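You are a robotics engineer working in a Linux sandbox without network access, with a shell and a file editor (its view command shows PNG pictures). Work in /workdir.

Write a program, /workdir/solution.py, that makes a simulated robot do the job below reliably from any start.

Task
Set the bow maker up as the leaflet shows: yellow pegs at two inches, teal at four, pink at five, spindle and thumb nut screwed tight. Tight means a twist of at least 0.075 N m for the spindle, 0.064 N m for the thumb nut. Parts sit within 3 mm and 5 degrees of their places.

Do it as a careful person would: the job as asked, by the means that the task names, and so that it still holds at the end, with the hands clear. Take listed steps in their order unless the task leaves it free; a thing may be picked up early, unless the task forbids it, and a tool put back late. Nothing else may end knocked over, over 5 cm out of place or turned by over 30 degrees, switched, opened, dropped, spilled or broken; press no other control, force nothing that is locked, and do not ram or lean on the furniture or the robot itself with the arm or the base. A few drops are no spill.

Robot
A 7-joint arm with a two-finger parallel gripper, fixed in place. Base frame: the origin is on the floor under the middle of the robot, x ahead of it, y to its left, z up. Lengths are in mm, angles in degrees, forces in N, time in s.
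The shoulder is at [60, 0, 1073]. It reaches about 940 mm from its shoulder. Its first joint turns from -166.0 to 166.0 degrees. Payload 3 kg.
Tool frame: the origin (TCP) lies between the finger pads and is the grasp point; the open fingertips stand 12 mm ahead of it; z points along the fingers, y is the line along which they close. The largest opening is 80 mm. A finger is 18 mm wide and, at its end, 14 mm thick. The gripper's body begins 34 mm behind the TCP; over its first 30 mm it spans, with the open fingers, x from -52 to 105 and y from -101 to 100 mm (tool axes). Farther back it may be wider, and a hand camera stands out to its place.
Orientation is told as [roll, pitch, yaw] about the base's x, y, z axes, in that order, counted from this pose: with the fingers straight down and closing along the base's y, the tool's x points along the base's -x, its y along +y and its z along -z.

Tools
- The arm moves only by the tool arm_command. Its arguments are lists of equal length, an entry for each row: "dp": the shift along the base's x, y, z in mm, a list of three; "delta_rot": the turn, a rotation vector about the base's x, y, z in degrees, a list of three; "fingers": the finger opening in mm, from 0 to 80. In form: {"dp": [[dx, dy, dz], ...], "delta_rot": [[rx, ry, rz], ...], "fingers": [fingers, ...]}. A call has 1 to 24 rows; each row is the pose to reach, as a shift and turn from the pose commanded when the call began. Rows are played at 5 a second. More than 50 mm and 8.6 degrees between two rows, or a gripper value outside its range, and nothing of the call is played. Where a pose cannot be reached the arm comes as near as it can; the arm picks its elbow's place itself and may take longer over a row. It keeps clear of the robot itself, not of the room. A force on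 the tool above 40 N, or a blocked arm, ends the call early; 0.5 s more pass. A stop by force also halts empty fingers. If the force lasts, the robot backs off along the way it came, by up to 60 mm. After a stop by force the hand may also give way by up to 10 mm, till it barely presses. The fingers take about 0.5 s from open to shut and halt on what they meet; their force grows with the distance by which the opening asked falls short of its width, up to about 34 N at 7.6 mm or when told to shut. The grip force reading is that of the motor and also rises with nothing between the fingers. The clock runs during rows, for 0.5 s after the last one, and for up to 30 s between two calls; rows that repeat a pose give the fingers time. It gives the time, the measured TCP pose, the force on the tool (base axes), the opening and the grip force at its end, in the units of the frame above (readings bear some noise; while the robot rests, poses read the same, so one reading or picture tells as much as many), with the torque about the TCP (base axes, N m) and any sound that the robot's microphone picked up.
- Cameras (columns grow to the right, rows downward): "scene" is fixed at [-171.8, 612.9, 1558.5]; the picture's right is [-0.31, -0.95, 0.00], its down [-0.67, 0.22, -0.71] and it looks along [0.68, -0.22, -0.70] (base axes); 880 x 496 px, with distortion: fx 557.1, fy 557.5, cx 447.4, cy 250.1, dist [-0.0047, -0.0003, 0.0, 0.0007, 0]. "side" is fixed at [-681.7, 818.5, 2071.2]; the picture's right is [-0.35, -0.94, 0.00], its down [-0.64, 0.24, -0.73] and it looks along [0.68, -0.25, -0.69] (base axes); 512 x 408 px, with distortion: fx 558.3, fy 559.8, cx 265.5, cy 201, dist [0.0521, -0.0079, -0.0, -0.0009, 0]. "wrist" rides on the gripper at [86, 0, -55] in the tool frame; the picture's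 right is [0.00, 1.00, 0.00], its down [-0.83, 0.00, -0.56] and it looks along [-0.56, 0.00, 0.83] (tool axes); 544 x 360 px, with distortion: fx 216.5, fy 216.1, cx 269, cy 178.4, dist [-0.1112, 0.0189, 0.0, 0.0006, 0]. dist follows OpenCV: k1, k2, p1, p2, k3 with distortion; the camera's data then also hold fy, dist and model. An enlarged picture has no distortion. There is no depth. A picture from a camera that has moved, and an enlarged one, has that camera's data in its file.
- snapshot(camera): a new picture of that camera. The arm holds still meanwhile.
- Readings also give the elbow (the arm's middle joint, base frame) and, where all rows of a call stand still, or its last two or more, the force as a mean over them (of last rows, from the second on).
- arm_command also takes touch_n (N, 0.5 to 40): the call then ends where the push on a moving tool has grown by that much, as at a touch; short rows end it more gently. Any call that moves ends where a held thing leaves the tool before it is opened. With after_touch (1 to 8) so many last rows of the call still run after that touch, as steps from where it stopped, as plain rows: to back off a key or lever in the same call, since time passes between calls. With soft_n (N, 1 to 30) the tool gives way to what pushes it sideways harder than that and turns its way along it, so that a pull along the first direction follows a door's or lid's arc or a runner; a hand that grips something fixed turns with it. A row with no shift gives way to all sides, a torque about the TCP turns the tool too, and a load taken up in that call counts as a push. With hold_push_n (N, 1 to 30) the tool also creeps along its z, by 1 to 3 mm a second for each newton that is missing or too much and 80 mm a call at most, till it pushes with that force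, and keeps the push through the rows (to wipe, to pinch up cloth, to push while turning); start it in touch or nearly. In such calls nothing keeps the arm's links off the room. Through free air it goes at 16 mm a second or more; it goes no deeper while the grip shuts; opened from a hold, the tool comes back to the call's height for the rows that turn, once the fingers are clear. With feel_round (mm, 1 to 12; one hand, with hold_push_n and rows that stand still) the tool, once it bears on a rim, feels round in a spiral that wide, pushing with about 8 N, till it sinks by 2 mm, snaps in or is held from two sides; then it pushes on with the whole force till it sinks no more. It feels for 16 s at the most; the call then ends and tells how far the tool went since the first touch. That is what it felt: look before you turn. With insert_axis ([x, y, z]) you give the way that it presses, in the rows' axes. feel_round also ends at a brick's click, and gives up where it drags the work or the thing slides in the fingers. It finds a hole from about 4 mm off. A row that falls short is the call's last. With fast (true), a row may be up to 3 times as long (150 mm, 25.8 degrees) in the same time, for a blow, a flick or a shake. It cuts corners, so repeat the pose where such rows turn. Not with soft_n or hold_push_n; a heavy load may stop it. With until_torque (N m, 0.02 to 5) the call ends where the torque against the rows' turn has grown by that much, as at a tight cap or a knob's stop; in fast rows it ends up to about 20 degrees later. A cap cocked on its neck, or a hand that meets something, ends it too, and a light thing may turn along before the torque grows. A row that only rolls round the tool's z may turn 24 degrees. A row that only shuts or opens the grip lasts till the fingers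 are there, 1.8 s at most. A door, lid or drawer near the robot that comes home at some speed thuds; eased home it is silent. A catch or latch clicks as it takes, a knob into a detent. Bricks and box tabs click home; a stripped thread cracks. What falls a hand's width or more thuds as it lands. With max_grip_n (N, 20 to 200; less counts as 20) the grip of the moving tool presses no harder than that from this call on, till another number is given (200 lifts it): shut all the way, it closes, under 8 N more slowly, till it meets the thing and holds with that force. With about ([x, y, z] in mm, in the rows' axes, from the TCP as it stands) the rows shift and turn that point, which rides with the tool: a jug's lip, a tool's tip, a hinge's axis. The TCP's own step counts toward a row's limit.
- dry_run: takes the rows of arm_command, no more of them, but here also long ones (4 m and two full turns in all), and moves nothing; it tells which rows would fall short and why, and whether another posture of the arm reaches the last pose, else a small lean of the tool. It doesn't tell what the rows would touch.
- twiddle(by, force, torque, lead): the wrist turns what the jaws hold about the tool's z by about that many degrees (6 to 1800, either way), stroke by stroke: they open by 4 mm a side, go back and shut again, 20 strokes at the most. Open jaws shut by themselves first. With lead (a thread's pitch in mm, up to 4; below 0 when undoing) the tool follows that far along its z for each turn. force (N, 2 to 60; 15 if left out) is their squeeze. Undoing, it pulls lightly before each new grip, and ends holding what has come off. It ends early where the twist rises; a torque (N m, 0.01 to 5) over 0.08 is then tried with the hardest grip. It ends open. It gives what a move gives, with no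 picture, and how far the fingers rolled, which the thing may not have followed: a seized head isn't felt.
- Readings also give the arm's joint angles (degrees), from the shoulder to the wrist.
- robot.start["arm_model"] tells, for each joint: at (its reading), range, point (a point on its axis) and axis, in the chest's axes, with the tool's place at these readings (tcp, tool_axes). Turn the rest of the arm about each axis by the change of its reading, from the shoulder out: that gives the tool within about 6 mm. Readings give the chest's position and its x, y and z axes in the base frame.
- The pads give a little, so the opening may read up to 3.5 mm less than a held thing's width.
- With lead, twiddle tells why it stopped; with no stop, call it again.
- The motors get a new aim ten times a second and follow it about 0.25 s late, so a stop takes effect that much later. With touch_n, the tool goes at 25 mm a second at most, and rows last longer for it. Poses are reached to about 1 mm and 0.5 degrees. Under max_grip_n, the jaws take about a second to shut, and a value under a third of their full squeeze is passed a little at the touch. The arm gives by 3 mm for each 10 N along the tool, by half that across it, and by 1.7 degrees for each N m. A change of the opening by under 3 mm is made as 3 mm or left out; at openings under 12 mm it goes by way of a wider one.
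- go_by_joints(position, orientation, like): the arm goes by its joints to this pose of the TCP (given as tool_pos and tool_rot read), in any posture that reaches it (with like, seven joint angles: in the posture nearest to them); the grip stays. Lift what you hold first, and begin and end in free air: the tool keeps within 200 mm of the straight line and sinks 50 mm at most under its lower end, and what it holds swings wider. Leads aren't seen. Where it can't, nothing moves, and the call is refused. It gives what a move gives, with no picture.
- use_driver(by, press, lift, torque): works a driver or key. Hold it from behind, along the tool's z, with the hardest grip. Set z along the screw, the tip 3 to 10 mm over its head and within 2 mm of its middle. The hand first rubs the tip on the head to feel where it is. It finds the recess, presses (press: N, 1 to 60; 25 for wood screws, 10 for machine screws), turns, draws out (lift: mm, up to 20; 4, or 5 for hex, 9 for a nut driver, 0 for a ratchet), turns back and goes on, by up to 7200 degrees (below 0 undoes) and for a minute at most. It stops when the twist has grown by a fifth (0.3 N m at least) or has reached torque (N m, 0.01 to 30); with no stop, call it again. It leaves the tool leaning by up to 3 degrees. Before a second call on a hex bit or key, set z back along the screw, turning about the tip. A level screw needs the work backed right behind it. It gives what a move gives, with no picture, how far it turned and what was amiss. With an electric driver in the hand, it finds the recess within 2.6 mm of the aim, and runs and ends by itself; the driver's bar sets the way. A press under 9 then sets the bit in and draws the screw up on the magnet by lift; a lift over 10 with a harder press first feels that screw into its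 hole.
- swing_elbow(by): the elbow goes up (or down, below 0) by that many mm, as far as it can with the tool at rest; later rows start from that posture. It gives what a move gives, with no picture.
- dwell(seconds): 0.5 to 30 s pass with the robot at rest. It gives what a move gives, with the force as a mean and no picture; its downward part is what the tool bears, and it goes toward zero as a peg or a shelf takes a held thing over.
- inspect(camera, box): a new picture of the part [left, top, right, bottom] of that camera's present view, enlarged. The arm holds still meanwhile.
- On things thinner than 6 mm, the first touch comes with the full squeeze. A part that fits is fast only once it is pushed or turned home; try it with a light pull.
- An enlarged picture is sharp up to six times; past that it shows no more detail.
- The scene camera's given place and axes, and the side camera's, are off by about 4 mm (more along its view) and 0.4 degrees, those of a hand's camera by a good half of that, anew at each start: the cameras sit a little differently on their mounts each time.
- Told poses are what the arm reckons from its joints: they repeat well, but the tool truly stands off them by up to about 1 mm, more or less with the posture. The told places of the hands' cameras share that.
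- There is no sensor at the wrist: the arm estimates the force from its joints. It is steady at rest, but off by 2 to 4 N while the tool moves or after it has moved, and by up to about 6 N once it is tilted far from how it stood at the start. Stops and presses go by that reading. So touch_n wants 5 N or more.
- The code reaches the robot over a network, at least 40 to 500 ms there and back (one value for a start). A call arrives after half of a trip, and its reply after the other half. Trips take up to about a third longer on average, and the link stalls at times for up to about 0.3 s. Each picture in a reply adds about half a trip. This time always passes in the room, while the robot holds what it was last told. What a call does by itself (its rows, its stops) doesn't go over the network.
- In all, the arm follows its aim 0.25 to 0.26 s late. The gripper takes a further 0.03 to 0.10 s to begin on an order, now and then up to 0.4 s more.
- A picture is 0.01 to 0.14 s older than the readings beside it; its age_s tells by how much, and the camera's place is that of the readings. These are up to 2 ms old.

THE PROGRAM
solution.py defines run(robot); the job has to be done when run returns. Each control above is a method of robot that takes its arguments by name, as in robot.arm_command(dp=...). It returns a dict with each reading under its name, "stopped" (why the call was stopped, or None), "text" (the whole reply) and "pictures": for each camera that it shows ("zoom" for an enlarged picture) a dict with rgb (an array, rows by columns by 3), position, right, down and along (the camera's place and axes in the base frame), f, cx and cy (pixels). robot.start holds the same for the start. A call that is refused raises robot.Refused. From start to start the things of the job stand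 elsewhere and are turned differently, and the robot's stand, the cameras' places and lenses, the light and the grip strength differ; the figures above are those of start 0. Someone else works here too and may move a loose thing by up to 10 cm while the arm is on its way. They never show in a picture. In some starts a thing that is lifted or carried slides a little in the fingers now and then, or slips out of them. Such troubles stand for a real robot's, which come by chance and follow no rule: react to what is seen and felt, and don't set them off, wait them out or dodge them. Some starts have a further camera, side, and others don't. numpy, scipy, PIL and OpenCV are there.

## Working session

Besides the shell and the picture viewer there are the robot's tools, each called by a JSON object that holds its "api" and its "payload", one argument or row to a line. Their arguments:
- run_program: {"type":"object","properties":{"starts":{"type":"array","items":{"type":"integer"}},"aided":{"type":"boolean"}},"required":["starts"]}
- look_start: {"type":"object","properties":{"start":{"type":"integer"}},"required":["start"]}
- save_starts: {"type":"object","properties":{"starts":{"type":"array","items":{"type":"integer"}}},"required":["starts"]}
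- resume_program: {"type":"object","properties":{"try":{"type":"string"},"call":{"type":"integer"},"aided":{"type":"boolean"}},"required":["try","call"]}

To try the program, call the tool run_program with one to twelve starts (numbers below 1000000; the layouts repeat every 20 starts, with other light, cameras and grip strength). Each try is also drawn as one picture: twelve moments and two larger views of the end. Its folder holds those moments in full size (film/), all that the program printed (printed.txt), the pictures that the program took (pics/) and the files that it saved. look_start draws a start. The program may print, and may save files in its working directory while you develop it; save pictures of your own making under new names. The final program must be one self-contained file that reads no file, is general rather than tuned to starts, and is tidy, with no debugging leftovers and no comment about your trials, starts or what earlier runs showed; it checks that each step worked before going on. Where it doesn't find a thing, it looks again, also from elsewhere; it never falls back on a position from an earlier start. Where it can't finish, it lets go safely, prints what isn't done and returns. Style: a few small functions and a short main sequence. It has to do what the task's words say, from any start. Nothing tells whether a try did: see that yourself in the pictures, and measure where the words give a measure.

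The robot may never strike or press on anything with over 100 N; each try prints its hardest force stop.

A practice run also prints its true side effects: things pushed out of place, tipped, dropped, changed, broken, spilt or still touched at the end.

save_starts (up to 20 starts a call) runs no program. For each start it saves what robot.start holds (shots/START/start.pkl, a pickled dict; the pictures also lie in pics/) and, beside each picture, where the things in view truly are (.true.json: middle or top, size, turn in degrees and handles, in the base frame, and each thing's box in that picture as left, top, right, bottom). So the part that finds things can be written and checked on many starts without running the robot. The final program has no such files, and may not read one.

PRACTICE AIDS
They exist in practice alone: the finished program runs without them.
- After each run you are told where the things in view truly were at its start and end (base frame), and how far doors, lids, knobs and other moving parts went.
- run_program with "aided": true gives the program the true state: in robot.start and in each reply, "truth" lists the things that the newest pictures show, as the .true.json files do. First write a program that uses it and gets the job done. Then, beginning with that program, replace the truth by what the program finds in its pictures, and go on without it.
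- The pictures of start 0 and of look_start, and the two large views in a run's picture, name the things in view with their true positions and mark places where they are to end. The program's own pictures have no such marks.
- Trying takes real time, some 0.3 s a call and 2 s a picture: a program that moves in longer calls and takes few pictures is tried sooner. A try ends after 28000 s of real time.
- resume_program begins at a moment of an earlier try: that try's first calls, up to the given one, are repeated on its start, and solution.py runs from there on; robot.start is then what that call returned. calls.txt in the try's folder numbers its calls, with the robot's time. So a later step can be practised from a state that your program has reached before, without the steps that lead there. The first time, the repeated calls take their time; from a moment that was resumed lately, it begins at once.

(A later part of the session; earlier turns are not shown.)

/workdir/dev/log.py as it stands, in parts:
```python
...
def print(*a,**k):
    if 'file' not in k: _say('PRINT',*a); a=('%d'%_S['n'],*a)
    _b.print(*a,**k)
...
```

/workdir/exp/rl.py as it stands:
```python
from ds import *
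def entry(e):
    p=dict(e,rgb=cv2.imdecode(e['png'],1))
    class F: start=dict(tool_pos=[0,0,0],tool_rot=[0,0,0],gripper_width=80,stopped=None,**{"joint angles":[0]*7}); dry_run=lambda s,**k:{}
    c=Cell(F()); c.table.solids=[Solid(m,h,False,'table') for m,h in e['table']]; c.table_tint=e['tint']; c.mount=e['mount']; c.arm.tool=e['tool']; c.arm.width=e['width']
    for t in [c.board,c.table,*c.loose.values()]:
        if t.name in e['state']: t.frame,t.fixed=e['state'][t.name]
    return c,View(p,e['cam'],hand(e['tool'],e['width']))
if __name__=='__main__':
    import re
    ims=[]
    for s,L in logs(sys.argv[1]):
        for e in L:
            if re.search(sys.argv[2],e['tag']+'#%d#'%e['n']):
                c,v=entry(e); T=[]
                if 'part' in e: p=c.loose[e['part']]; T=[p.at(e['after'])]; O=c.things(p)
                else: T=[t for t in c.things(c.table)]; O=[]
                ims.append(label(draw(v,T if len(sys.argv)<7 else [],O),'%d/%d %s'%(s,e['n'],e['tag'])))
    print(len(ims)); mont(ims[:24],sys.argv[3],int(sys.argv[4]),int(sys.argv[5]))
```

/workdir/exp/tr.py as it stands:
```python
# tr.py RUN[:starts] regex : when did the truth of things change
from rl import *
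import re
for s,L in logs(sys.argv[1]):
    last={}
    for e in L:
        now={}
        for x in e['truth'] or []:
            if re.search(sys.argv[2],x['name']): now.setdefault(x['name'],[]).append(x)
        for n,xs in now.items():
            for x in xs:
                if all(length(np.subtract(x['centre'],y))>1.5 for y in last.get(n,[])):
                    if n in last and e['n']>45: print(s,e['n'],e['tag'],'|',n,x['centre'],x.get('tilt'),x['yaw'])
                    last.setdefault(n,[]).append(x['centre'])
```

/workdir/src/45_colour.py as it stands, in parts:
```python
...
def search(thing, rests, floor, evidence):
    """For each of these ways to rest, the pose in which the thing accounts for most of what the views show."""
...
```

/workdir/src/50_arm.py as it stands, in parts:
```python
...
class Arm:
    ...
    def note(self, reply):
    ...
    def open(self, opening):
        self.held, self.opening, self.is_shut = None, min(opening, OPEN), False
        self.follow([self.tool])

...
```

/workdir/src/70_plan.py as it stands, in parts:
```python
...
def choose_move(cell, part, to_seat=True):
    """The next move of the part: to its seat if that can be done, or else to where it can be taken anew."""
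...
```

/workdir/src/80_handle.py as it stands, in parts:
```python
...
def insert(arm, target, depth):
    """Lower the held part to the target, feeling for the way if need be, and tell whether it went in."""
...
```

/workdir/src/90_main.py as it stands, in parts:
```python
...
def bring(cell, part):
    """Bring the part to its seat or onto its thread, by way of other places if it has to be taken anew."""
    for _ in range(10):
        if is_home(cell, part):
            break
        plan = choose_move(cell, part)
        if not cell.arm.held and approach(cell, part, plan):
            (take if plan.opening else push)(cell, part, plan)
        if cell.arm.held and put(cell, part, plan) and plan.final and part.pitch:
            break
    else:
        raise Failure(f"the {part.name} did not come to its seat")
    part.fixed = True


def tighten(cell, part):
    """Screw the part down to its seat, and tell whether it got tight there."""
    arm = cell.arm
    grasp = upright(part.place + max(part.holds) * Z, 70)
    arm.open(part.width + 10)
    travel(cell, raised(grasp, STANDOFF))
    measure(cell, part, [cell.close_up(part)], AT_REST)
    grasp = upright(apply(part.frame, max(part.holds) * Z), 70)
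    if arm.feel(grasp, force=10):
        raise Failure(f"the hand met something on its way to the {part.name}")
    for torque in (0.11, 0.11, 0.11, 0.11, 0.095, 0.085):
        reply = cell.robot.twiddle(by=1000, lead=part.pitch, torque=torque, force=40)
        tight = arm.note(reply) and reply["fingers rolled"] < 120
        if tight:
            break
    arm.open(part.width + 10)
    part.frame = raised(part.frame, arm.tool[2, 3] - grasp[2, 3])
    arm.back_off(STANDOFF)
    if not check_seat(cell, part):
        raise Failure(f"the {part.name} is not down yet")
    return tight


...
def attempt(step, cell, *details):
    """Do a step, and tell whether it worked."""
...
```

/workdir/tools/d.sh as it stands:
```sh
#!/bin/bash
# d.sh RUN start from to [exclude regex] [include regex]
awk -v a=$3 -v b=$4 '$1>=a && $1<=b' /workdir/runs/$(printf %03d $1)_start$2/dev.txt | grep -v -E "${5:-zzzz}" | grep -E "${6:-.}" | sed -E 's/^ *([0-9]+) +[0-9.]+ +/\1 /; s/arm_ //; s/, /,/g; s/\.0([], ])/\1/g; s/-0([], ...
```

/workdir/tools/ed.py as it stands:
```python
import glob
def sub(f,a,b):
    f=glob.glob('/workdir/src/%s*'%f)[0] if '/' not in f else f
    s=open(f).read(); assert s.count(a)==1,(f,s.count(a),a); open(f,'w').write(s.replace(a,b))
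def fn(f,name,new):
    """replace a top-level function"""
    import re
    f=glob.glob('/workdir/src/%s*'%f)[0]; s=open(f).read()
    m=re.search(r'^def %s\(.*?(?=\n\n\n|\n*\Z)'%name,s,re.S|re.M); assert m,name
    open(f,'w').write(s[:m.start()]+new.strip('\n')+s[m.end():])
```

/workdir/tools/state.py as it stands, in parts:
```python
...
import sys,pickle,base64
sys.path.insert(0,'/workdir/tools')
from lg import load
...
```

{"api": "run_program", "payload": {
  "starts": [51,52,54,57,59,61],
  "aided": true
}}

```text
start 51: the program ran to its end; ended at 1219 s after 647 calls; force stops 0; side effects: none; picture: runs/025_start51/film.png
truly, at the start (base frame, mm): tall dowel middle [825.0, 266.0, 799.0], turned -33.0 degrees; tall dowel middle [860.0, 244.0, 799.0], turned -33.0 degrees; loop peg middle [801.0, 229.0, 775.0], turned -33.0 degrees; loop peg middle [789.0, 133.0, 775.0], turned -33.0 degrees; loop peg middle [777.0, 192.0, 775.0], turned -33.0 degrees; loop peg middle [836.0, 207.0, 775.0], turned -33.0 degrees; loop peg middle [753.0, 155.0, 775.0], turned -33.0 degrees; loop peg middle [813.0, 170.0, 775.0], turned -33.0 degrees; ribbon guide middle [270.0, 472.0, 785.0], turned 68.0 degrees; cork washer middle [254.0, 429.0, 766.0], turned -22.0 degrees; dotted ribbon reel middle [377.0, 278.0, 760.0], turned -156.0 degrees; wooden disc middle [593.0, 96.0, 745.0], turned -131.0 degrees; spindle middle [485.0, 526.0, 750.0], turned 17.0 degrees; thumb nut middle [476.0, 233.0, 747.0], turned -140.0 degrees; spindle block middle [270.0, 470.0, 756.0], turned -22.0 degrees
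truly, at the end (base frame, mm): tall dowel middle [558.0, 314.0, 801.0], turned -16.0 degrees; tall dowel middle [543.0, 300.0, 801.0], turned 0.0 degrees; loop peg middle [586.0, 271.0, 777.0], turned -45.0 degrees; loop peg middle [514.0, 343.0, 777.0], turned 60.0 degrees; loop peg middle [478.0, 379.0, 777.0], turned -38.0 degrees; loop peg middle [622.0, 235.0, 777.0], turned -60.0 degrees; loop peg middle [460.0, 397.0, 777.0], turned 60.0 degrees; loop peg middle [640.0, 217.0, 777.0], turned -74.0 degrees; ribbon guide middle [433.0, 415.0, 787.0], turned 135.0 degrees; cork washer middle [397.0, 452.0, 776.0], turned -134.0 degrees; dotted ribbon reel middle [398.0, 451.0, 798.0], turned -141.0 degrees; wooden disc middle [397.0, 451.0, 823.0], turned -86.0 degrees; spindle middle [397.0, 451.0, 798.0], turned -179.0 degrees; thumb nut middle [397.0, 451.0, 837.0], turned 41.0 degrees; spindle block middle [270.0, 470.0, 756.0], turned -22.0 degrees; leaflet middle [638.0, 528.0, 888.0], turned -42.0 degrees
646 The bow maker is set up.
646 JUDGE [2.5, 1.0] []

start 52: the program ran to its end; ended at 1301 s after 624 calls; force stops 1, the hardest at 40 N; side effects: none; picture: runs/025_start52/film.png
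truly, at the start (base frame, mm): tall dowel middle [831.0, 222.0, 799.0], turned -33.0 degrees; tall dowel middle [866.0, 199.0, 799.0], turned -33.0 degrees; loop peg middle [807.0, 185.0, 775.0], turned -33.0 degrees; loop peg middle [794.0, 88.0, 775.0], turned -33.0 degrees; loop peg middle [783.0, 148.0, 775.0], turned -33.0 degrees; loop peg middle [842.0, 162.0, 775.0], turned -33.0 degrees; loop peg middle [759.0, 111.0, 775.0], turned -33.0 degrees; loop peg middle [818.0, 125.0, 775.0], turned -33.0 degrees; ribbon guide middle [376.0, 589.0, 785.0], turned 56.0 degrees; cork washer middle [350.0, 551.0, 766.0], turned -34.0 degrees; dotted ribbon reel middle [416.0, 300.0, 760.0], turned -134.0 degrees; wooden disc middle [503.0, 243.0, 745.0], turned -76.0 degrees; spindle middle [520.0, 520.0, 750.0], turned -155.0 degrees; thumb nut middle [570.0, 181.0, 747.0], turned -96.0 degrees; spindle block middle [375.0, 587.0, 756.0], turned -34.0 degrees
truly, at the end (base frame, mm): tall dowel middle [628.0, 314.0, 801.0], turned -15.0 degrees; tall dowel middle [614.0, 300.0, 801.0], turned -1.0 degrees; loop peg middle [585.0, 342.0, 777.0], turned -30.0 degrees; loop peg middle [657.0, 271.0, 777.0], turned -46.0 degrees; loop peg middle [549.0, 378.0, 777.0], turned -31.0 degrees; loop peg middle [692.0, 235.0, 777.0], turned -46.0 degrees; loop peg middle [531.0, 396.0, 777.0], turned 90.0 degrees; loop peg middle [710.0, 217.0, 777.0], turned -31.0 degrees; ribbon guide middle [504.0, 416.0, 787.0], turned 135.0 degrees; cork washer middle [468.0, 451.0, 776.0], turned 179.0 degrees; dotted ribbon reel middle [469.0, 451.0, 798.0], turned -134.0 degrees; wooden disc middle [468.0, 451.0, 823.0], turned -61.0 degrees; spindle middle [468.0, 451.0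, 798.0], turned -173.0 degrees; thumb nut middle [468.0, 451.0, 837.0], turned 94.0 degrees
385 the fingers missed the left yellow peg
623 The bow maker is set up.
623 JUDGE [1.4, 1.0] []

start 54: the program ran to its end; ended at 1277 s after 622 calls; force stops 0; side effects: none; picture: runs/025_start54/film.png
truly, at the start (base frame, mm): tall dowel middle [585.0, -366.0, 799.0], turned -92.0 degrees; tall dowel middle [584.0, -408.0, 799.0], turned -92.0 degrees; loop peg middle [541.0, -364.0, 775.0], turned -92.0 degrees; loop peg middle [452.0, -403.0, 775.0], turned -92.0 degrees; loop peg middle [497.0, -362.0, 775.0], turned -92.0 degrees; loop peg middle [540.0, -406.0, 775.0], turned -92.0 degrees; loop peg middle [453.0, -361.0, 775.0], turned -92.0 degrees; loop peg middle [496.0, -404.0, 775.0], turned -92.0 degrees; ribbon guide middle [567.0, 235.0, 785.0], turned -21.0 degrees; cork washer middle [524.0, 252.0, 766.0], turned -111.0 degrees; dotted ribbon reel middle [401.0, -245.0, 760.0], turned 173.0 degrees; wooden disc middle [396.0, 145.0, 745.0], turned -137.0 degrees; spindle middle [644.0, 8.0, 750.0], turned 146.0 degrees; thumb nut middle [461.0, -165.0, 747.0], turned 102.0 degrees; leaflet middle [762.0, 55.0, 888.0], turned -85.0 degrees; spindle block middle [565.0, 236.0, 756.0], turned -111.0 degrees
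truly, at the end (base frame, mm): tall dowel middle [546.0, -122.0, 801.0], turned -72.0 degrees; tall dowel middle [566.0, -122.0, 801.0], turned -72.0 degrees; loop peg middle [556.0, -72.0, 777.0], turned 15.0 degrees; loop peg middle [556.0, -173.0, 777.0], turned -92.0 degrees; loop peg middle [556.0, -224.0, 777.0], turned -90.0 degrees; loop peg middle [556.0, -20.0, 777.0], turned -79.0 degrees; loop peg middle [556.0, 5.0, 777.0], turned 30.0 degrees; loop peg middle [556.0, -249.0, 777.0], turned -109.0 degrees; ribbon guide middle [550.0, 37.0, 787.0], turned 90.0 degrees; cork washer middle [550.0, 87.0, 776.0], turned 135.0 degrees; dotted ribbon reel middle [551.0, 88.0, 798.0], turned -142.0 degrees; wooden disc middle [549.0, 88.0, 823.0], turned -137.0 degrees; spindle middle [550.0, 88.0, 798.0], turned 176.0 degrees; thumb nut middle [550.0, 88.0, 838.0], turned -101.0 degrees; leaflet middle [762.0, 55.0, 888.0], turned -85.0 degrees; peg block middle [519.0, -384.0, 748.0], turned -92.0 degrees
222 the fingers missed the wooden disc
621 The bow maker is set up.
621 JUDGE [1.4, 0.0] []

start 57: the program ran to its end; ended at 1356 s after 712 calls; force stops 2, the hardest at 40 N; side effects: none; picture: runs/025_start57/film.png
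truly, at the start (base frame, mm): tall dowel middle [857.0, 177.0, 799.0], turned -58.0 degrees; tall dowel middle [879.0, 141.0, 799.0], turned -58.0 degrees; loop peg middle [820.0, 154.0, 775.0], turned -58.0 degrees; loop peg middle [767.0, 72.0, 775.0], turned -58.0 degrees; loop peg middle [783.0, 131.0, 775.0], turned -58.0 degrees; loop peg middle [842.0, 118.0, 775.0], turned -58.0 degrees; loop peg middle [745.0, 108.0, 775.0], turned -58.0 degrees; loop peg middle [805.0, 95.0, 775.0], turned -58.0 degrees; ribbon guide middle [274.0, 483.0, 785.0], turned 34.0 degrees; cork washer middle [235.0, 458.0, 766.0], turned -56.0 degrees; dotted ribbon reel middle [394.0, 254.0, 760.0], turned 158.0 degrees; wooden disc middle [509.0, 184.0, 745.0], turned -81.0 degrees; spindle middle [427.0, 497.0, 750.0], turned -112.0 degrees; thumb nut middle [578.0, 45.0, 747.0], turned 88.0 degrees
truly, at the end (base frame, mm): tall dowel middle [594.0, 280.0, 801.0], turned -43.0 degrees; tall dowel middle [578.0, 264.0, 801.0], turned -32.0 degrees; loop peg middle [621.0, 236.0, 777.0], turned -60.0 degrees; loop peg middle [549.0, 308.0, 777.0], turned -30.0 degrees; loop peg middle [657.0, 200.0, 777.0], turned -46.0 degrees; loop peg middle [513.0, 343.0, 777.0], turned 16.0 degrees; loop peg middle [496.0, 361.0, 777.0], turned 34.0 degrees; loop peg middle [675.0, 182.0, 777.0], turned -62.0 degrees; ribbon guide middle [468.0, 380.0, 787.0], turned 135.0 degrees; cork washer middle [432.0, 415.0, 776.0], turned -180.0 degrees; dotted ribbon reel middle [433.0, 416.0, 798.0], turned 173.0 degrees; wooden disc middle [433.0, 416.0, 823.0], turned -51.0 degrees; spindle middle [433.0, 416.0, 798.0], turned 179.0 degrees; thumb nut middle [433.0, 416.0, 838.0],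 turned 180.0 degrees; leaflet middle [686.0, 473.0, 888.0], turned -46.0 degrees
60 the spindle slipped out of the fingers
711 The bow maker is set up.
711 JUDGE [1.8, 1.0] []

start 59: the program ran to its end; ended at 1291 s after 684 calls; force stops 1, the hardest at 40 N; side effects: none; picture: runs/025_start59/film.png
truly, at the start (base frame, mm): tall dowel middle [720.0, 202.0, 799.0], turned -45.0 degrees; tall dowel middle [750.0, 172.0, 799.0], turned -45.0 degrees; loop peg middle [689.0, 171.0, 775.0], turned -45.0 degrees; loop peg middle [657.0, 79.0, 775.0], turned -45.0 degrees; loop peg middle [658.0, 139.0, 775.0], turned -45.0 degrees; loop peg middle [719.0, 141.0, 775.0], turned -45.0 degrees; loop peg middle [627.0, 108.0, 775.0], turned -45.0 degrees; loop peg middle [688.0, 110.0, 775.0], turned -45.0 degrees; ribbon guide middle [233.0, 564.0, 785.0], turned 19.0 degrees; cork washer middle [189.0, 549.0, 766.0], turned -71.0 degrees; dotted ribbon reel middle [364.0, 376.0, 760.0], turned -36.0 degrees; wooden disc middle [491.0, 223.0, 745.0], turned 1.0 degrees; spindle middle [436.0, 638.0, 750.0], turned 53.0 degrees; thumb nut middle [558.0, 154.0, 747.0], turned 5.0 degrees; leaflet middle [678.0, 559.0, 888.0], turned -44.0 degrees; spindle block middle [231.0, 563.0, 756.0], turned -71.0 degrees
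truly, at the end (base frame, mm): tall dowel middle [542.0, 370.0, 801.0], turned -27.0 degrees; tall dowel middle [557.0, 385.0, 801.0], turned -12.0 degrees; loop peg middle [514.0, 413.0, 777.0], turned -30.0 degrees; loop peg middle [586.0, 342.0, 777.0], turned -49.0 degrees; loop peg middle [622.0, 306.0, 777.0], turned -41.0 degrees; loop peg middle [478.0, 449.0, 777.0], turned -32.0 degrees; loop peg middle [460.0, 468.0, 777.0], turned 77.0 degrees; loop peg middle [640.0, 288.0, 777.0], turned -16.0 degrees; ribbon guide middle [433.0, 486.0, 787.0], turned 136.0 degrees; cork washer middle [397.0, 521.0, 776.0], turned -150.0 degrees; dotted ribbon reel middle [398.0, 522.0, 798.0], turned -21.0 degrees; wooden disc middle [397.0, 521.0, 823.0], turned 31.0 degrees; spindle middle [397.0, 522.0, 798.0], turned 126.0 degrees; thumb nut middle [397.0, 522.0, 837.0], turned -177.0 degrees
284 the ribbon guide slipped out of the fingers
534 the fingers missed the right teal peg
683 The bow maker is set up.
683 JUDGE [1.1, 1.0] []

start 61: the program ran to its end; ended at 1171 s after 578 calls; force stops 0; side effects: none; picture: runs/025_start61/film.png
truly, at the start (base frame, mm): tall dowel middle [711.0, 359.0, 799.0], turned -15.0 degrees; tall dowel middle [751.0, 349.0, 799.0], turned -15.0 degrees; loop peg middle [699.0, 317.0, 775.0], turned -15.0 degrees; loop peg middle [718.0, 221.0, 775.0], turned -15.0 degrees; loop peg middle [688.0, 274.0, 775.0], turned -15.0 degrees; loop peg middle [740.0, 306.0, 775.0], turned -15.0 degrees; loop peg middle [677.0, 232.0, 775.0], turned -15.0 degrees; loop peg middle [729.0, 264.0, 775.0], turned -15.0 degrees; ribbon guide middle [301.0, 728.0, 785.0], turned 8.0 degrees; cork washer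 middle [255.0, 721.0, 766.0], turned -82.0 degrees; dotted ribbon reel middle [259.0, 559.0, 760.0], turned -90.0 degrees; wooden disc middle [564.0, 586.0, 745.0], turned -53.0 degrees; spindle middle [409.0, 714.0, 750.0], turned 168.0 degrees; thumb nut middle [478.0, 400.0, 747.0], turned 90.0 degrees; peg block middle [714.0, 290.0, 748.0], turned -15.0 degrees
truly, at the end (base frame, mm): tall dowel middle [542.0, 441.0, 801.0], turned 0.0 degrees; tall dowel middle [557.0, 456.0, 801.0], turned 0.0 degrees; loop peg middle [514.0, 484.0, 777.0], turned 60.0 degrees; loop peg middle [586.0, 413.0, 777.0], turned -49.0 degrees; loop peg middle [622.0, 376.0, 777.0], turned -32.0 degrees; loop peg middle [478.0, 520.0, 777.0], turned -33.0 degrees; loop peg middle [460.0, 538.0, 777.0], turned 89.0 degrees; loop peg middle [640.0, 359.0, 777.0], turned -31.0 degrees; ribbon guide middle [433.0, 557.0, 787.0], turned -45.0 degrees; cork washer middle [397.0, 593.0, 776.0], turned -164.0 degrees; dotted ribbon reel middle [398.0, 593.0, 798.0], turned -104.0 degrees; wooden disc middle [397.0, 592.0, 823.0], turned -38.0 degrees; spindle middle [397.0, 593.0, 798.0], turned 166.0 degrees; thumb nut middle [397.0, 593.0, 837.0], turned -137.0 degrees
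577 The bow maker is set up.
577 JUDGE [1.1, 1.0] []
```

```bash
cd /workdir; for s in 52 57 59; do W=190 tools/d.sh 25 $s 0 3000 zzz 'limit at 40|blocked'; done; echo; W=170 tools/d.sh 25 52 380 386; W=170 tools/d.sh 25 54 217 223; W=170 tools/d.sh 25 59 529 535; for s in 52 54 57 59; do tools/d.sh 25 $s 0 3000 zzz STOCK; done
```

```text
385 take/shut 2 [806.2,184.9,799] [0,0.1,11.7] err [-0.1,0.1,0] F [0.4,-0.2,-0.5] w 21.8 j [-4,5,56,0]  STOP stopped in row 1: the force on the tool passed its limit at 40 N (the readings ar
247 tighten twid 0 [432.1,415.8,826.3] [-0.1,-0.9,91.8]  F [-0.1,-1.3,1.1] w 11.5 j [10,-7,29,-39] 330 STOP the force on the tool passed its limit at 40 N (the readings are from after the st
248 tighten twid 0 [432.3,415.3,825.8] [0.1,-1.2,91.4]  F [-1.4,-0.9,0.6] w 11.5 j [10,-7,29,-39] 180 STOP the force on the tool passed its limit at 40 N (the readings are from after the sto
534 take/shut 2 [658.7,139.4,793.8] [0,0,-15] err [0.2,0.3,0.8] F [2.4,-0.5,0.1] w 16.5 j [-8,9,33,22]  STOP stopped in row 1: the force on the tool passed its limit at 40 N (the readings ar

381 approach 3 [806.4,184.5,854] [0,0.1,11.7] err [0.4,0.1,-0.1] F [-0.5,-0.7,-1.3] w 23 j [-5,5,60,0]
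382 MEASURE rest left yellow peg d [0.2,0.8,0] [0,0,0] q [0.89] 0.9 # 2 vs truth [-0.8,0.2,0.1]
383 take 2 [806.4,185.6,839.3] [0,0,11.7] err [0.2,0.4,0.2] F [-0.6,1,-0.7] w 23 j [-5,5,59,0]
384 take/feel 11 [806.3,184.8,799] [0.1,0,11.7] err [0.1,-0.4,-0.1] F [0.4,-0.5,0.5] w 23 j [-4,5,56,0]
385 take/shut 2 [806.2,184.9,799] [0,0.1,11.7] err [-0.1,0.1,0] F [0.4,-0.2,-0.5] w 21.8 j [-4,5,56,0]  STOP stopped in row 1: the force on the tool passed its limit at 4
385 PRINT the fingers missed the left yellow peg
386 let_go/open 1 [806.2,185,799.1] [0.1,0.1,11.7] err [0,0.1,0.1] F [0.4,-0.3,-0.4] w 22 j [-4,5,56,0]
218 approach 3 [396.8,144.4,811.7] [0.1,0.1,30.1] err [0.2,0.3,0.1] F [0.7,1.1,0.3] w 49.6 j [-110,-67,31,40]
219 MEASURE rest wooden disc d [-0.1,0.5,0] [0,0,0] q [0.92] 0.94 # 7 vs truth [0.5,-0.3,0.1]
220 take 2 [396.6,144.1,796.2] [0.1,0.1,30.1] err [0.1,-0.6,-0.4] F [1.2,-0.2,-0.3] w 49.6 j [-116,-72,30,43]
221 take/feel 10 [396.7,144.7,757.2] [0.1,0.1,30.1] err [0.2,0,0.6] F [0,-0.3,0.3] w 49.6 j [-126,-82,31,50]
222 take/shut 2 [396.6,145,757] [-0.2,-0.1,30] err [-0.1,0.3,-0.2] F [0.2,0.4,0.1] w 0 j [-126,-83,31,51]
222 PRINT the fingers missed the wooden disc
223 let_go/open 1 [396.6,145,757] [-0.2,-0.1,30] err [0,0,0] F [0.2,0.1,0] w 47.5 j [-126,-83,31,51]
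530 approach 3 [657.2,139.1,848.5] [0,0,-14.5] err [-0.4,-0.1,0.3] F [3.3,-1.3,1.4] w 21.9 j [-9,7,38,23]
531 MEASURE rest right teal peg d [0.1,-0.2,0] [0,0,0] q [0.95] 0.96 # 5 vs truth [-0.3,0,0.2]
532 take 2 [657.7,138.8,832.7] [0,0,-15] err [0,-0.2,-0.5] F [3,-0.7,0.3] w 21.9 j [-9,8,36,23]
533 take/feel 10 [658.5,139.1,793] [0,0,-15] err [0.8,0.1,-0.2] F [2.7,-2.2,1.1] w 21.9 j [-8,9,32,22]
534 take/shut 2 [658.7,139.4,793.8] [0,0,-15] err [0.2,0.3,0.8] F [2.4,-0.5,0.1] w 16.5 j [-8,9,33,22]  STOP stopped in row 1: the force on the tool passed its limit at 4
534 PRINT the fingers missed the right teal peg
535 let_go/open 1 [658.5,139.3,793.6] [-0.1,0,-15] err [-0.2,-0.1,-0.2] F [2.6,-0.4,0.1] w 21.9 j [-8,9,33,22]
414 STOCK {'left yellow peg': ([218,45,13],'off 1 tilt 0/0')} 12s
252 STOCK {'wooden disc': ([-204,-146,-17],'off 1 tilt 0/0')} 13s
89 STOCK {'spindle': ([-296,61,-8],'off 1 tilt 98/98')} 28s
313 STOCK {'ribbon guide': ([-315,-44,-3],'off 1 tilt 90/90')} 31s
563 STOCK {'right teal peg': ([245,-92,13],'off 0 tilt 0/0')} 10s
```

```bash
cd /workdir/exp && python3 tr.py 25:54 'disc' | head -3; python3 tr.py 25:52,59 'block|leaflet'; python3 tr.py 25:52 'peg' | head -3; grep -E '^ *38[45] ' ../runs/025_start52/dev.txt | cut -c1-330; grep -E '^ *(24[0-9]|25[0-2]) ' ../runs/025_start57/dev.txt | cut -c1-200;  grep -h 'take/shut' ../runs/025_start52/dev.txt | cut -c1-12,70-200 | head -14; sed -n '383,386p' ../runs/025_start52/calls.txt
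```

```text
54 240 survey | wooden disc [410.0, 82.0, 745.0] 0 -137.0
54 268 hand wooden disc | wooden disc [550.0, 89.0, 861.0] 0 -137.0
54 279 place wooden disc | wooden disc [550.0, 88.0, 823.0] 0 -137.0
59 579 hand right teal peg | peg block [690.0, 140.0, 748.0] 0 -45.0
52 432 hand left yellow peg | loop peg [585.0, 342.0, 806.0] 0 -30.0
52 444 place left yellow peg | loop peg [585.0, 342.0, 777.0] 0 -30.0
52 463 hand right yellow peg | loop peg [656.0, 270.0, 806.0] 0 -45.0
 384  925.7    take/feel arm_ 11 [806.3, 184.8, 799.0] [0.1, 0.0, 11.7] err [0.1, -0.4, -0.1] F [0.4, -0.5, 0.5] w 23.0 j [-4, 5, 56, 0]   
 385  926.7    take/shut arm_ 2 [806.2, 184.9, 799.0] [0.0, 0.1, 11.7] err [-0.1, 0.1, 0.0] F [0.4, -0.2, -0.5] w 21.8 j [-4, 5, 56, 0]  STOP stopped in row 1: the force on the tool passed its limit at 40 N (the readings are from after the stop); the c 
 385  926.7 PRINT the fingers missed the left yellow peg
 240  396.4    tighten/open arm_ 1 [431.8, 417.4, 879.8] [-0.1, -0.2, -16.7] err [0.0, 0.0, 0.1] F [-0.1, -0.8, 1.2] w 22.1 j [-9, 4, 36, 62]   
 242  401.7    tighten/travel arm_ 22 [432.4, 415.9, 885.4] [0.3, 0.1, 141.9] err [0.4, -0.6, -0.0] F [-1.4, -0.2, 0.5] w 22.1 j [15, -8, 38, -88]   
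 243  403.2    tighten/travel arm_ 4 [431.6, 416.7, 886.1] [0.2, 0.2, 162.9] err [-0.4, 0.4, -0.1] F [0.0, -1.2, 1.5] w 22.1 j [18, -10, 38, -108]   
 244  403.2 MEASURE rest spindle d [0.3, -0.2, -0.0] [-0.0, 0.0, 0.0] q [0.73] 0.81 # 9 vs truth [-0.6, 0.1, -0.3]
 245  407.8    tighten/feel arm_ 14 [432.1, 416.1, 830.9] [-0.3, 0.1, 163.3] err [-0.3, -0.0, -0.3] F [-0.2, -1.8, 1.4] w 22.1 j [16, -13, 31, -106]   
 246  468.4    tighten twid 0 [432.1, 415.8, 827.5] [0.1, -0.6, 62.3]  F [-0.9, -0.7, 0.5] w 19.5 j [4, -3, 29, -12] 1000.0  
 247  491.1    tighten twid 0 [432.1, 415.8, 826.3] [-0.1, -0.9, 91.8]  F [-0.1, -1.3, 1.1] w 11.5 j [10, -7, 29, -39] 330.0 STOP the force on the tool passed its limit at 40 N (the readings are from 
 248  504.4    tighten twid 0 [432.3, 415.3, 825.8] [0.1, -1.2, 91.4]  F [-1.4, -0.9, 0.6] w 11.5 j [10, -7, 29, -39] 180.0 STOP the force on the tool passed its limit at 40 N (the readings are from a
 249  540.7    tighten twid 0 [432.3, 416.2, 824.5] [-0.2, -1.1, 80.7]  F [-1.3, 0.1, 0.9] w 19.5 j [9, -7, 28, -28] 390.0 STOP the twist at the wrist rose to the torque asked for 
 250  551.6    tighten twid 0 [432.3, 416.1, 824.5] [0.0, -1.1, 77.3]  F [-0.8, -1.2, 0.9] w 19.5 j [9, -7, 28, -25] 2.0 STOP the twist at the wrist rose to the torque asked for 
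 251  553.0    tighten/open arm_ 1 [432.3, 416.1, 824.5] [0.0, -1.1, 77.3] err [0.0, 0.0, 0.0] F [-0.7, -1.3, 0.7] w 22.6 j [9, -7, 28, -25]   
 252  554.5    tighten/back_off arm_ 4 [431.9, 415.4, 879.3] [0.0, -1.1, 77.3] err [-0.2, 0.3, -0.2] F [-1.4, -0.1, -0.3] w 22.6 j [11, -5, 35, -26]   
  61  114.8 2.6] err [-0.1, 0.0, 0.1] F [0.8, -1.1, 1.2] w 11.4 j [-21, 31, 17, -34]   
  84  171.5 .0] err [-0.2, 0.0, 0.2] F [-0.8, -0.6, -0.2] w 11.1 j [-47, -17, 32, -64]   
 107  207.7 .7] err [0.0, 0.1, -0.3] F [0.3, -0.3, 0.4] w 11.9 j [-21, 21, 42, -5]   
 150  425.9 3.7] err [0.1, 0.2, 1.0] F [-0.5, -1.8, 1.9] w 42.9 j [25, -30, 36, -125]   
 180  470.9 0] err [0.0, 0.0, 0.0] F [0.2, 0.6, 0.3] w 54.9 j [-1, 2, 15, -6]   
 213  518.8 ] err [-0.1, 0.0, 0.1] F [-1.3, 0.6, -0.1] w 36.0 j [-5, 9, 17, -8]   
 241  557.9 ] err [-0.1, 0.1, 0.0] F [-1.5, -0.5, 0.7] w 25.1 j [-9, 14, 22, -5]   
 286  769.8 5] err [-0.1, 0.1, 0.3] F [0.7, 0.1, 0.2] w 23.6 j [5, -5, 41, 8]   
 314  815.7 .7] err [0.0, 0.0, 0.1] F [0.2, 0.2, 0.8] w 10.0 j [-11, 12, 39, -1]   
 343  863.1 .7] err [0.0, -0.1, 0.0] F [0.1, -0.3, -0.2] w 10.0 j [-9, 10, 44, -2]   
 385  926.7 ] err [-0.1, 0.1, 0.0] F [0.4, -0.2, -0.5] w 21.8 j [-4, 5, 56, 0]  STOP stopped in row 1: the force on the tool passed its limit a
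 424  993.0 .0] err [0.0, -0.1, 0.5] F [-1.4, 0.0, -0.7] w 12.0 j [5, -5, 56, -86]   
 455 1041.0  err [-0.1, 0.0, 0.3] F [-0.4, -0.5, 0.7] w 11.4 j [-11, 12, 50, 4]   
 485 1085.3 ] err [0.0, -0.2, 0.0] F [-0.1, -0.3, 0.2] w 11.9 j [-9, 10, 50, 10]   
383 922.7 s arm_command
384 925.7 s arm_command
385 926.7 s arm_command
386 927.9 s arm_command
```

```bash
cd /workdir && grep -h ' twid ' runs/02*/dev.txt | grep -o 'STOP.*' | cut -c1-110 | sort | uniq -c; python3 - <<'E'
import re,glob
for f in sorted(glob.glob('runs/025*/dev.txt')):
    J=[(int(l.split()[0]),eval(m.group(1))) for l in open(f) for m in [re.search(r' j (\[.*?\])',l)] if m]
    print(f[9:16],' '.join('%d'%max((j[0] for n,j in J if a<=n<a+25),key=abs,default=0) for a in range(0,700,25)), '| j6 min',min(j[2] for n,j in J))
E
W=150 tools/d.sh 25 54 145 219 'dry_run|MEAS|AIM' | awk '{print $1,$2,$4,$5,$(NF)}' | awk 'NR%2==0' | head -40
```

```text
      2 STOP the force on the tool passed its limit at 40 N (the readings are from after the stop); the commanded pose
     91 STOP the twist at the wrist rose to the torque asked for 
start51 -44 -54 -114 -104 -52 -49 -33 -33 31 -9 -21 -17 -25 8 -18 -18 -14 -13 -16 -17 -14 -27 -29 -15 -23 -34 0 0 | j6 min 4
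start52 -44 -48 -45 -54 -26 31 31 7 -10 18 22 12 -13 -13 8 23 -7 -13 -14 -11 12 -12 17 -16 -18 0 0 0 | j6 min 8
start54 -48 -62 -61 -121 -143 -142 -116 -121 -126 -56 16 26 26 -16 -36 -33 -33 -46 -44 -48 -40 -40 -44 -42 -67 0 0 0 | j6 min -8
start57 -14 -25 -24 -29 -35 -41 -47 -43 -37 34 33 12 8 -14 23 -16 -27 -30 -29 -24 -15 -25 -25 -24 -23 -15 -29 -37 | j6 min 5
start59 -18 -23 -72 63 73 26 28 -10 -15 23 28 42 23 17 50 11 -7 19 15 -14 16 24 -8 -19 -19 -33 -25 -22 | j6 min -32
start61 25 16 -15 -22 21 32 32 22 15 39 39 36 19 17 18 19 16 4 20 18 28 13 13 -9 0 0 0 0 | j6 min 2
148 tighten/check_seat/check_seat/travel [550.3,87,886.8] [0.2,0,-44.8] [-109,-44,43,85]
150 PLAN washer final 3.6s
153 approach/travel [524.8,252.2,880.4] [-0.1,-0.1,128.4] [-100,-68,64,-57]
158 take [524.6,253.1,815.8] [-0.1,-0.1,128.4] [-109,-75,59,-55]
160 take/shut [524.5,251.6,775.8] [-0.1,0.4,128.4] [-114,-79,57,-53]
164 put/travel [524.7,251.7,882.7] [-0.1,0.4,128.4] [-100,-68,64,-57]
166 put/travel [549.6,88,868.2] [0.1,0.4,15] [-107,-57,50,34]
169 put/insert/feel [549.4,87.8,818.1] [-0.1,0.3,15.2] [-116,-64,46,37]
171 put/open [550.2,87.1,818.2] [-0.1,0.3,14.8] [-116,-64,46,37]
174 check_seat/check_seat/travel [550.7,87.7,857.3] [0.1,-0.1,45.1] [-107,-63,52,6]
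178 SEAT washer True 0.2
182 approach/travel [550.2,87.7,876.3] [-0.1,0.2,-45.1] [-111,-45,43,87]
186 approach [401.9,-245.7,832.4] [0.1,0,-30] [-108,-63,39,37]
189 take/feel [401.7,-245.8,777.9] [-0.4,0.1,-30] [-121,-74,36,44]
191 take/lift/feel [401.7,-246.2,792.1] [-0.4,0.1,-30] [-118,-71,37,43]
197 put/travel [533.1,47.4,902.4] [0,0.1,9.4] [-98,-49,48,30]
199 put/travel [551.2,86.9,894.9] [-0.2,0.3,14.9] [-104,-50,49,30]
202 put/insert/feel [551.2,88.1,830.2] [-0.1,0.3,14.9] [-116,-59,44,35]
204 put/insert [551.3,87.8,816.6] [-0.1,0.3,14.9] [-119,-61,43,36]
206 put/back_off [551.5,87.5,871.6] [-0.1,0.3,14.9] [-108,-53,47,31]
211 check_seat/check_seat/travel [549.5,87.3,860.1] [0.2,-0.1,-45.2] [-118,-44,39,86]
213 PLAN disc final 3.0s
218 approach [396.8,144.4,811.7] [0.1,0.1,30.1] [-110,-67,31,40]
```

```bash
cd /workdir && cat > /tmp/e.py <<'E'
import sys; sys.path.insert(0,'/workdir/tools')
from ed import *
sub('90','tight = arm.note(reply) and reply["fingers rolled"] < 120','tight = "twist" in (arm.note(reply) or "") and reply["fingers rolled"] < 120')
sub('90','''        plan = choose_move(cell, part)
''','''        if not cell.arm.held and abs(cell.arm.joints[2]) > 70:   # the elbow has swung out to the side
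            attempt(withdraw, cell)
        plan = choose_move(cell, part)
''')
E
python3 /tmp/e.py; awk 'length>120{print FILENAME":"FNR": "$0}' src/*.py
```

```text
src/25_kit.py:65:                 homes=[*peg_holes(half - HOLE_DEPTH), *(("peg block", pose((*socket, half - 4))) for socket in SOCKETS)])
src/25_kit.py:76:         Part("spindle", spindle, rests=(standing(15), standing(6), lying(14.5, 98)), width=12, holds=(50, 38, 24, 56), seat=(*INSERT, 6),
src/25_kit.py:108:                         for half, ys, zs in ((9, (0, 14), (-7, 12)), (10, (4, 21), (-17, -7)), (11, (9, 27), (-34, -17)))]
src/40_edges.py:60:         return strengths * np.exp(-0.5 * ((offsets - (slopes @ change)[:, None]) / np.maximum(width, 0.6 * pixel)[:, None]) ** 2)
src/40_edges.py:66:         weights, aims = match.max(1) / np.maximum(width, 0.6 * pixel) ** 2, offsets[np.arange(len(match)), match.argmax(1)]
src/70_plan.py:158:     spots = apply(cell.board.frame, grid(np.arange(-420, 420, 20), np.arange(-200, -90, 15), -BOARD_HEIGHT)).reshape(-1, 3)
```

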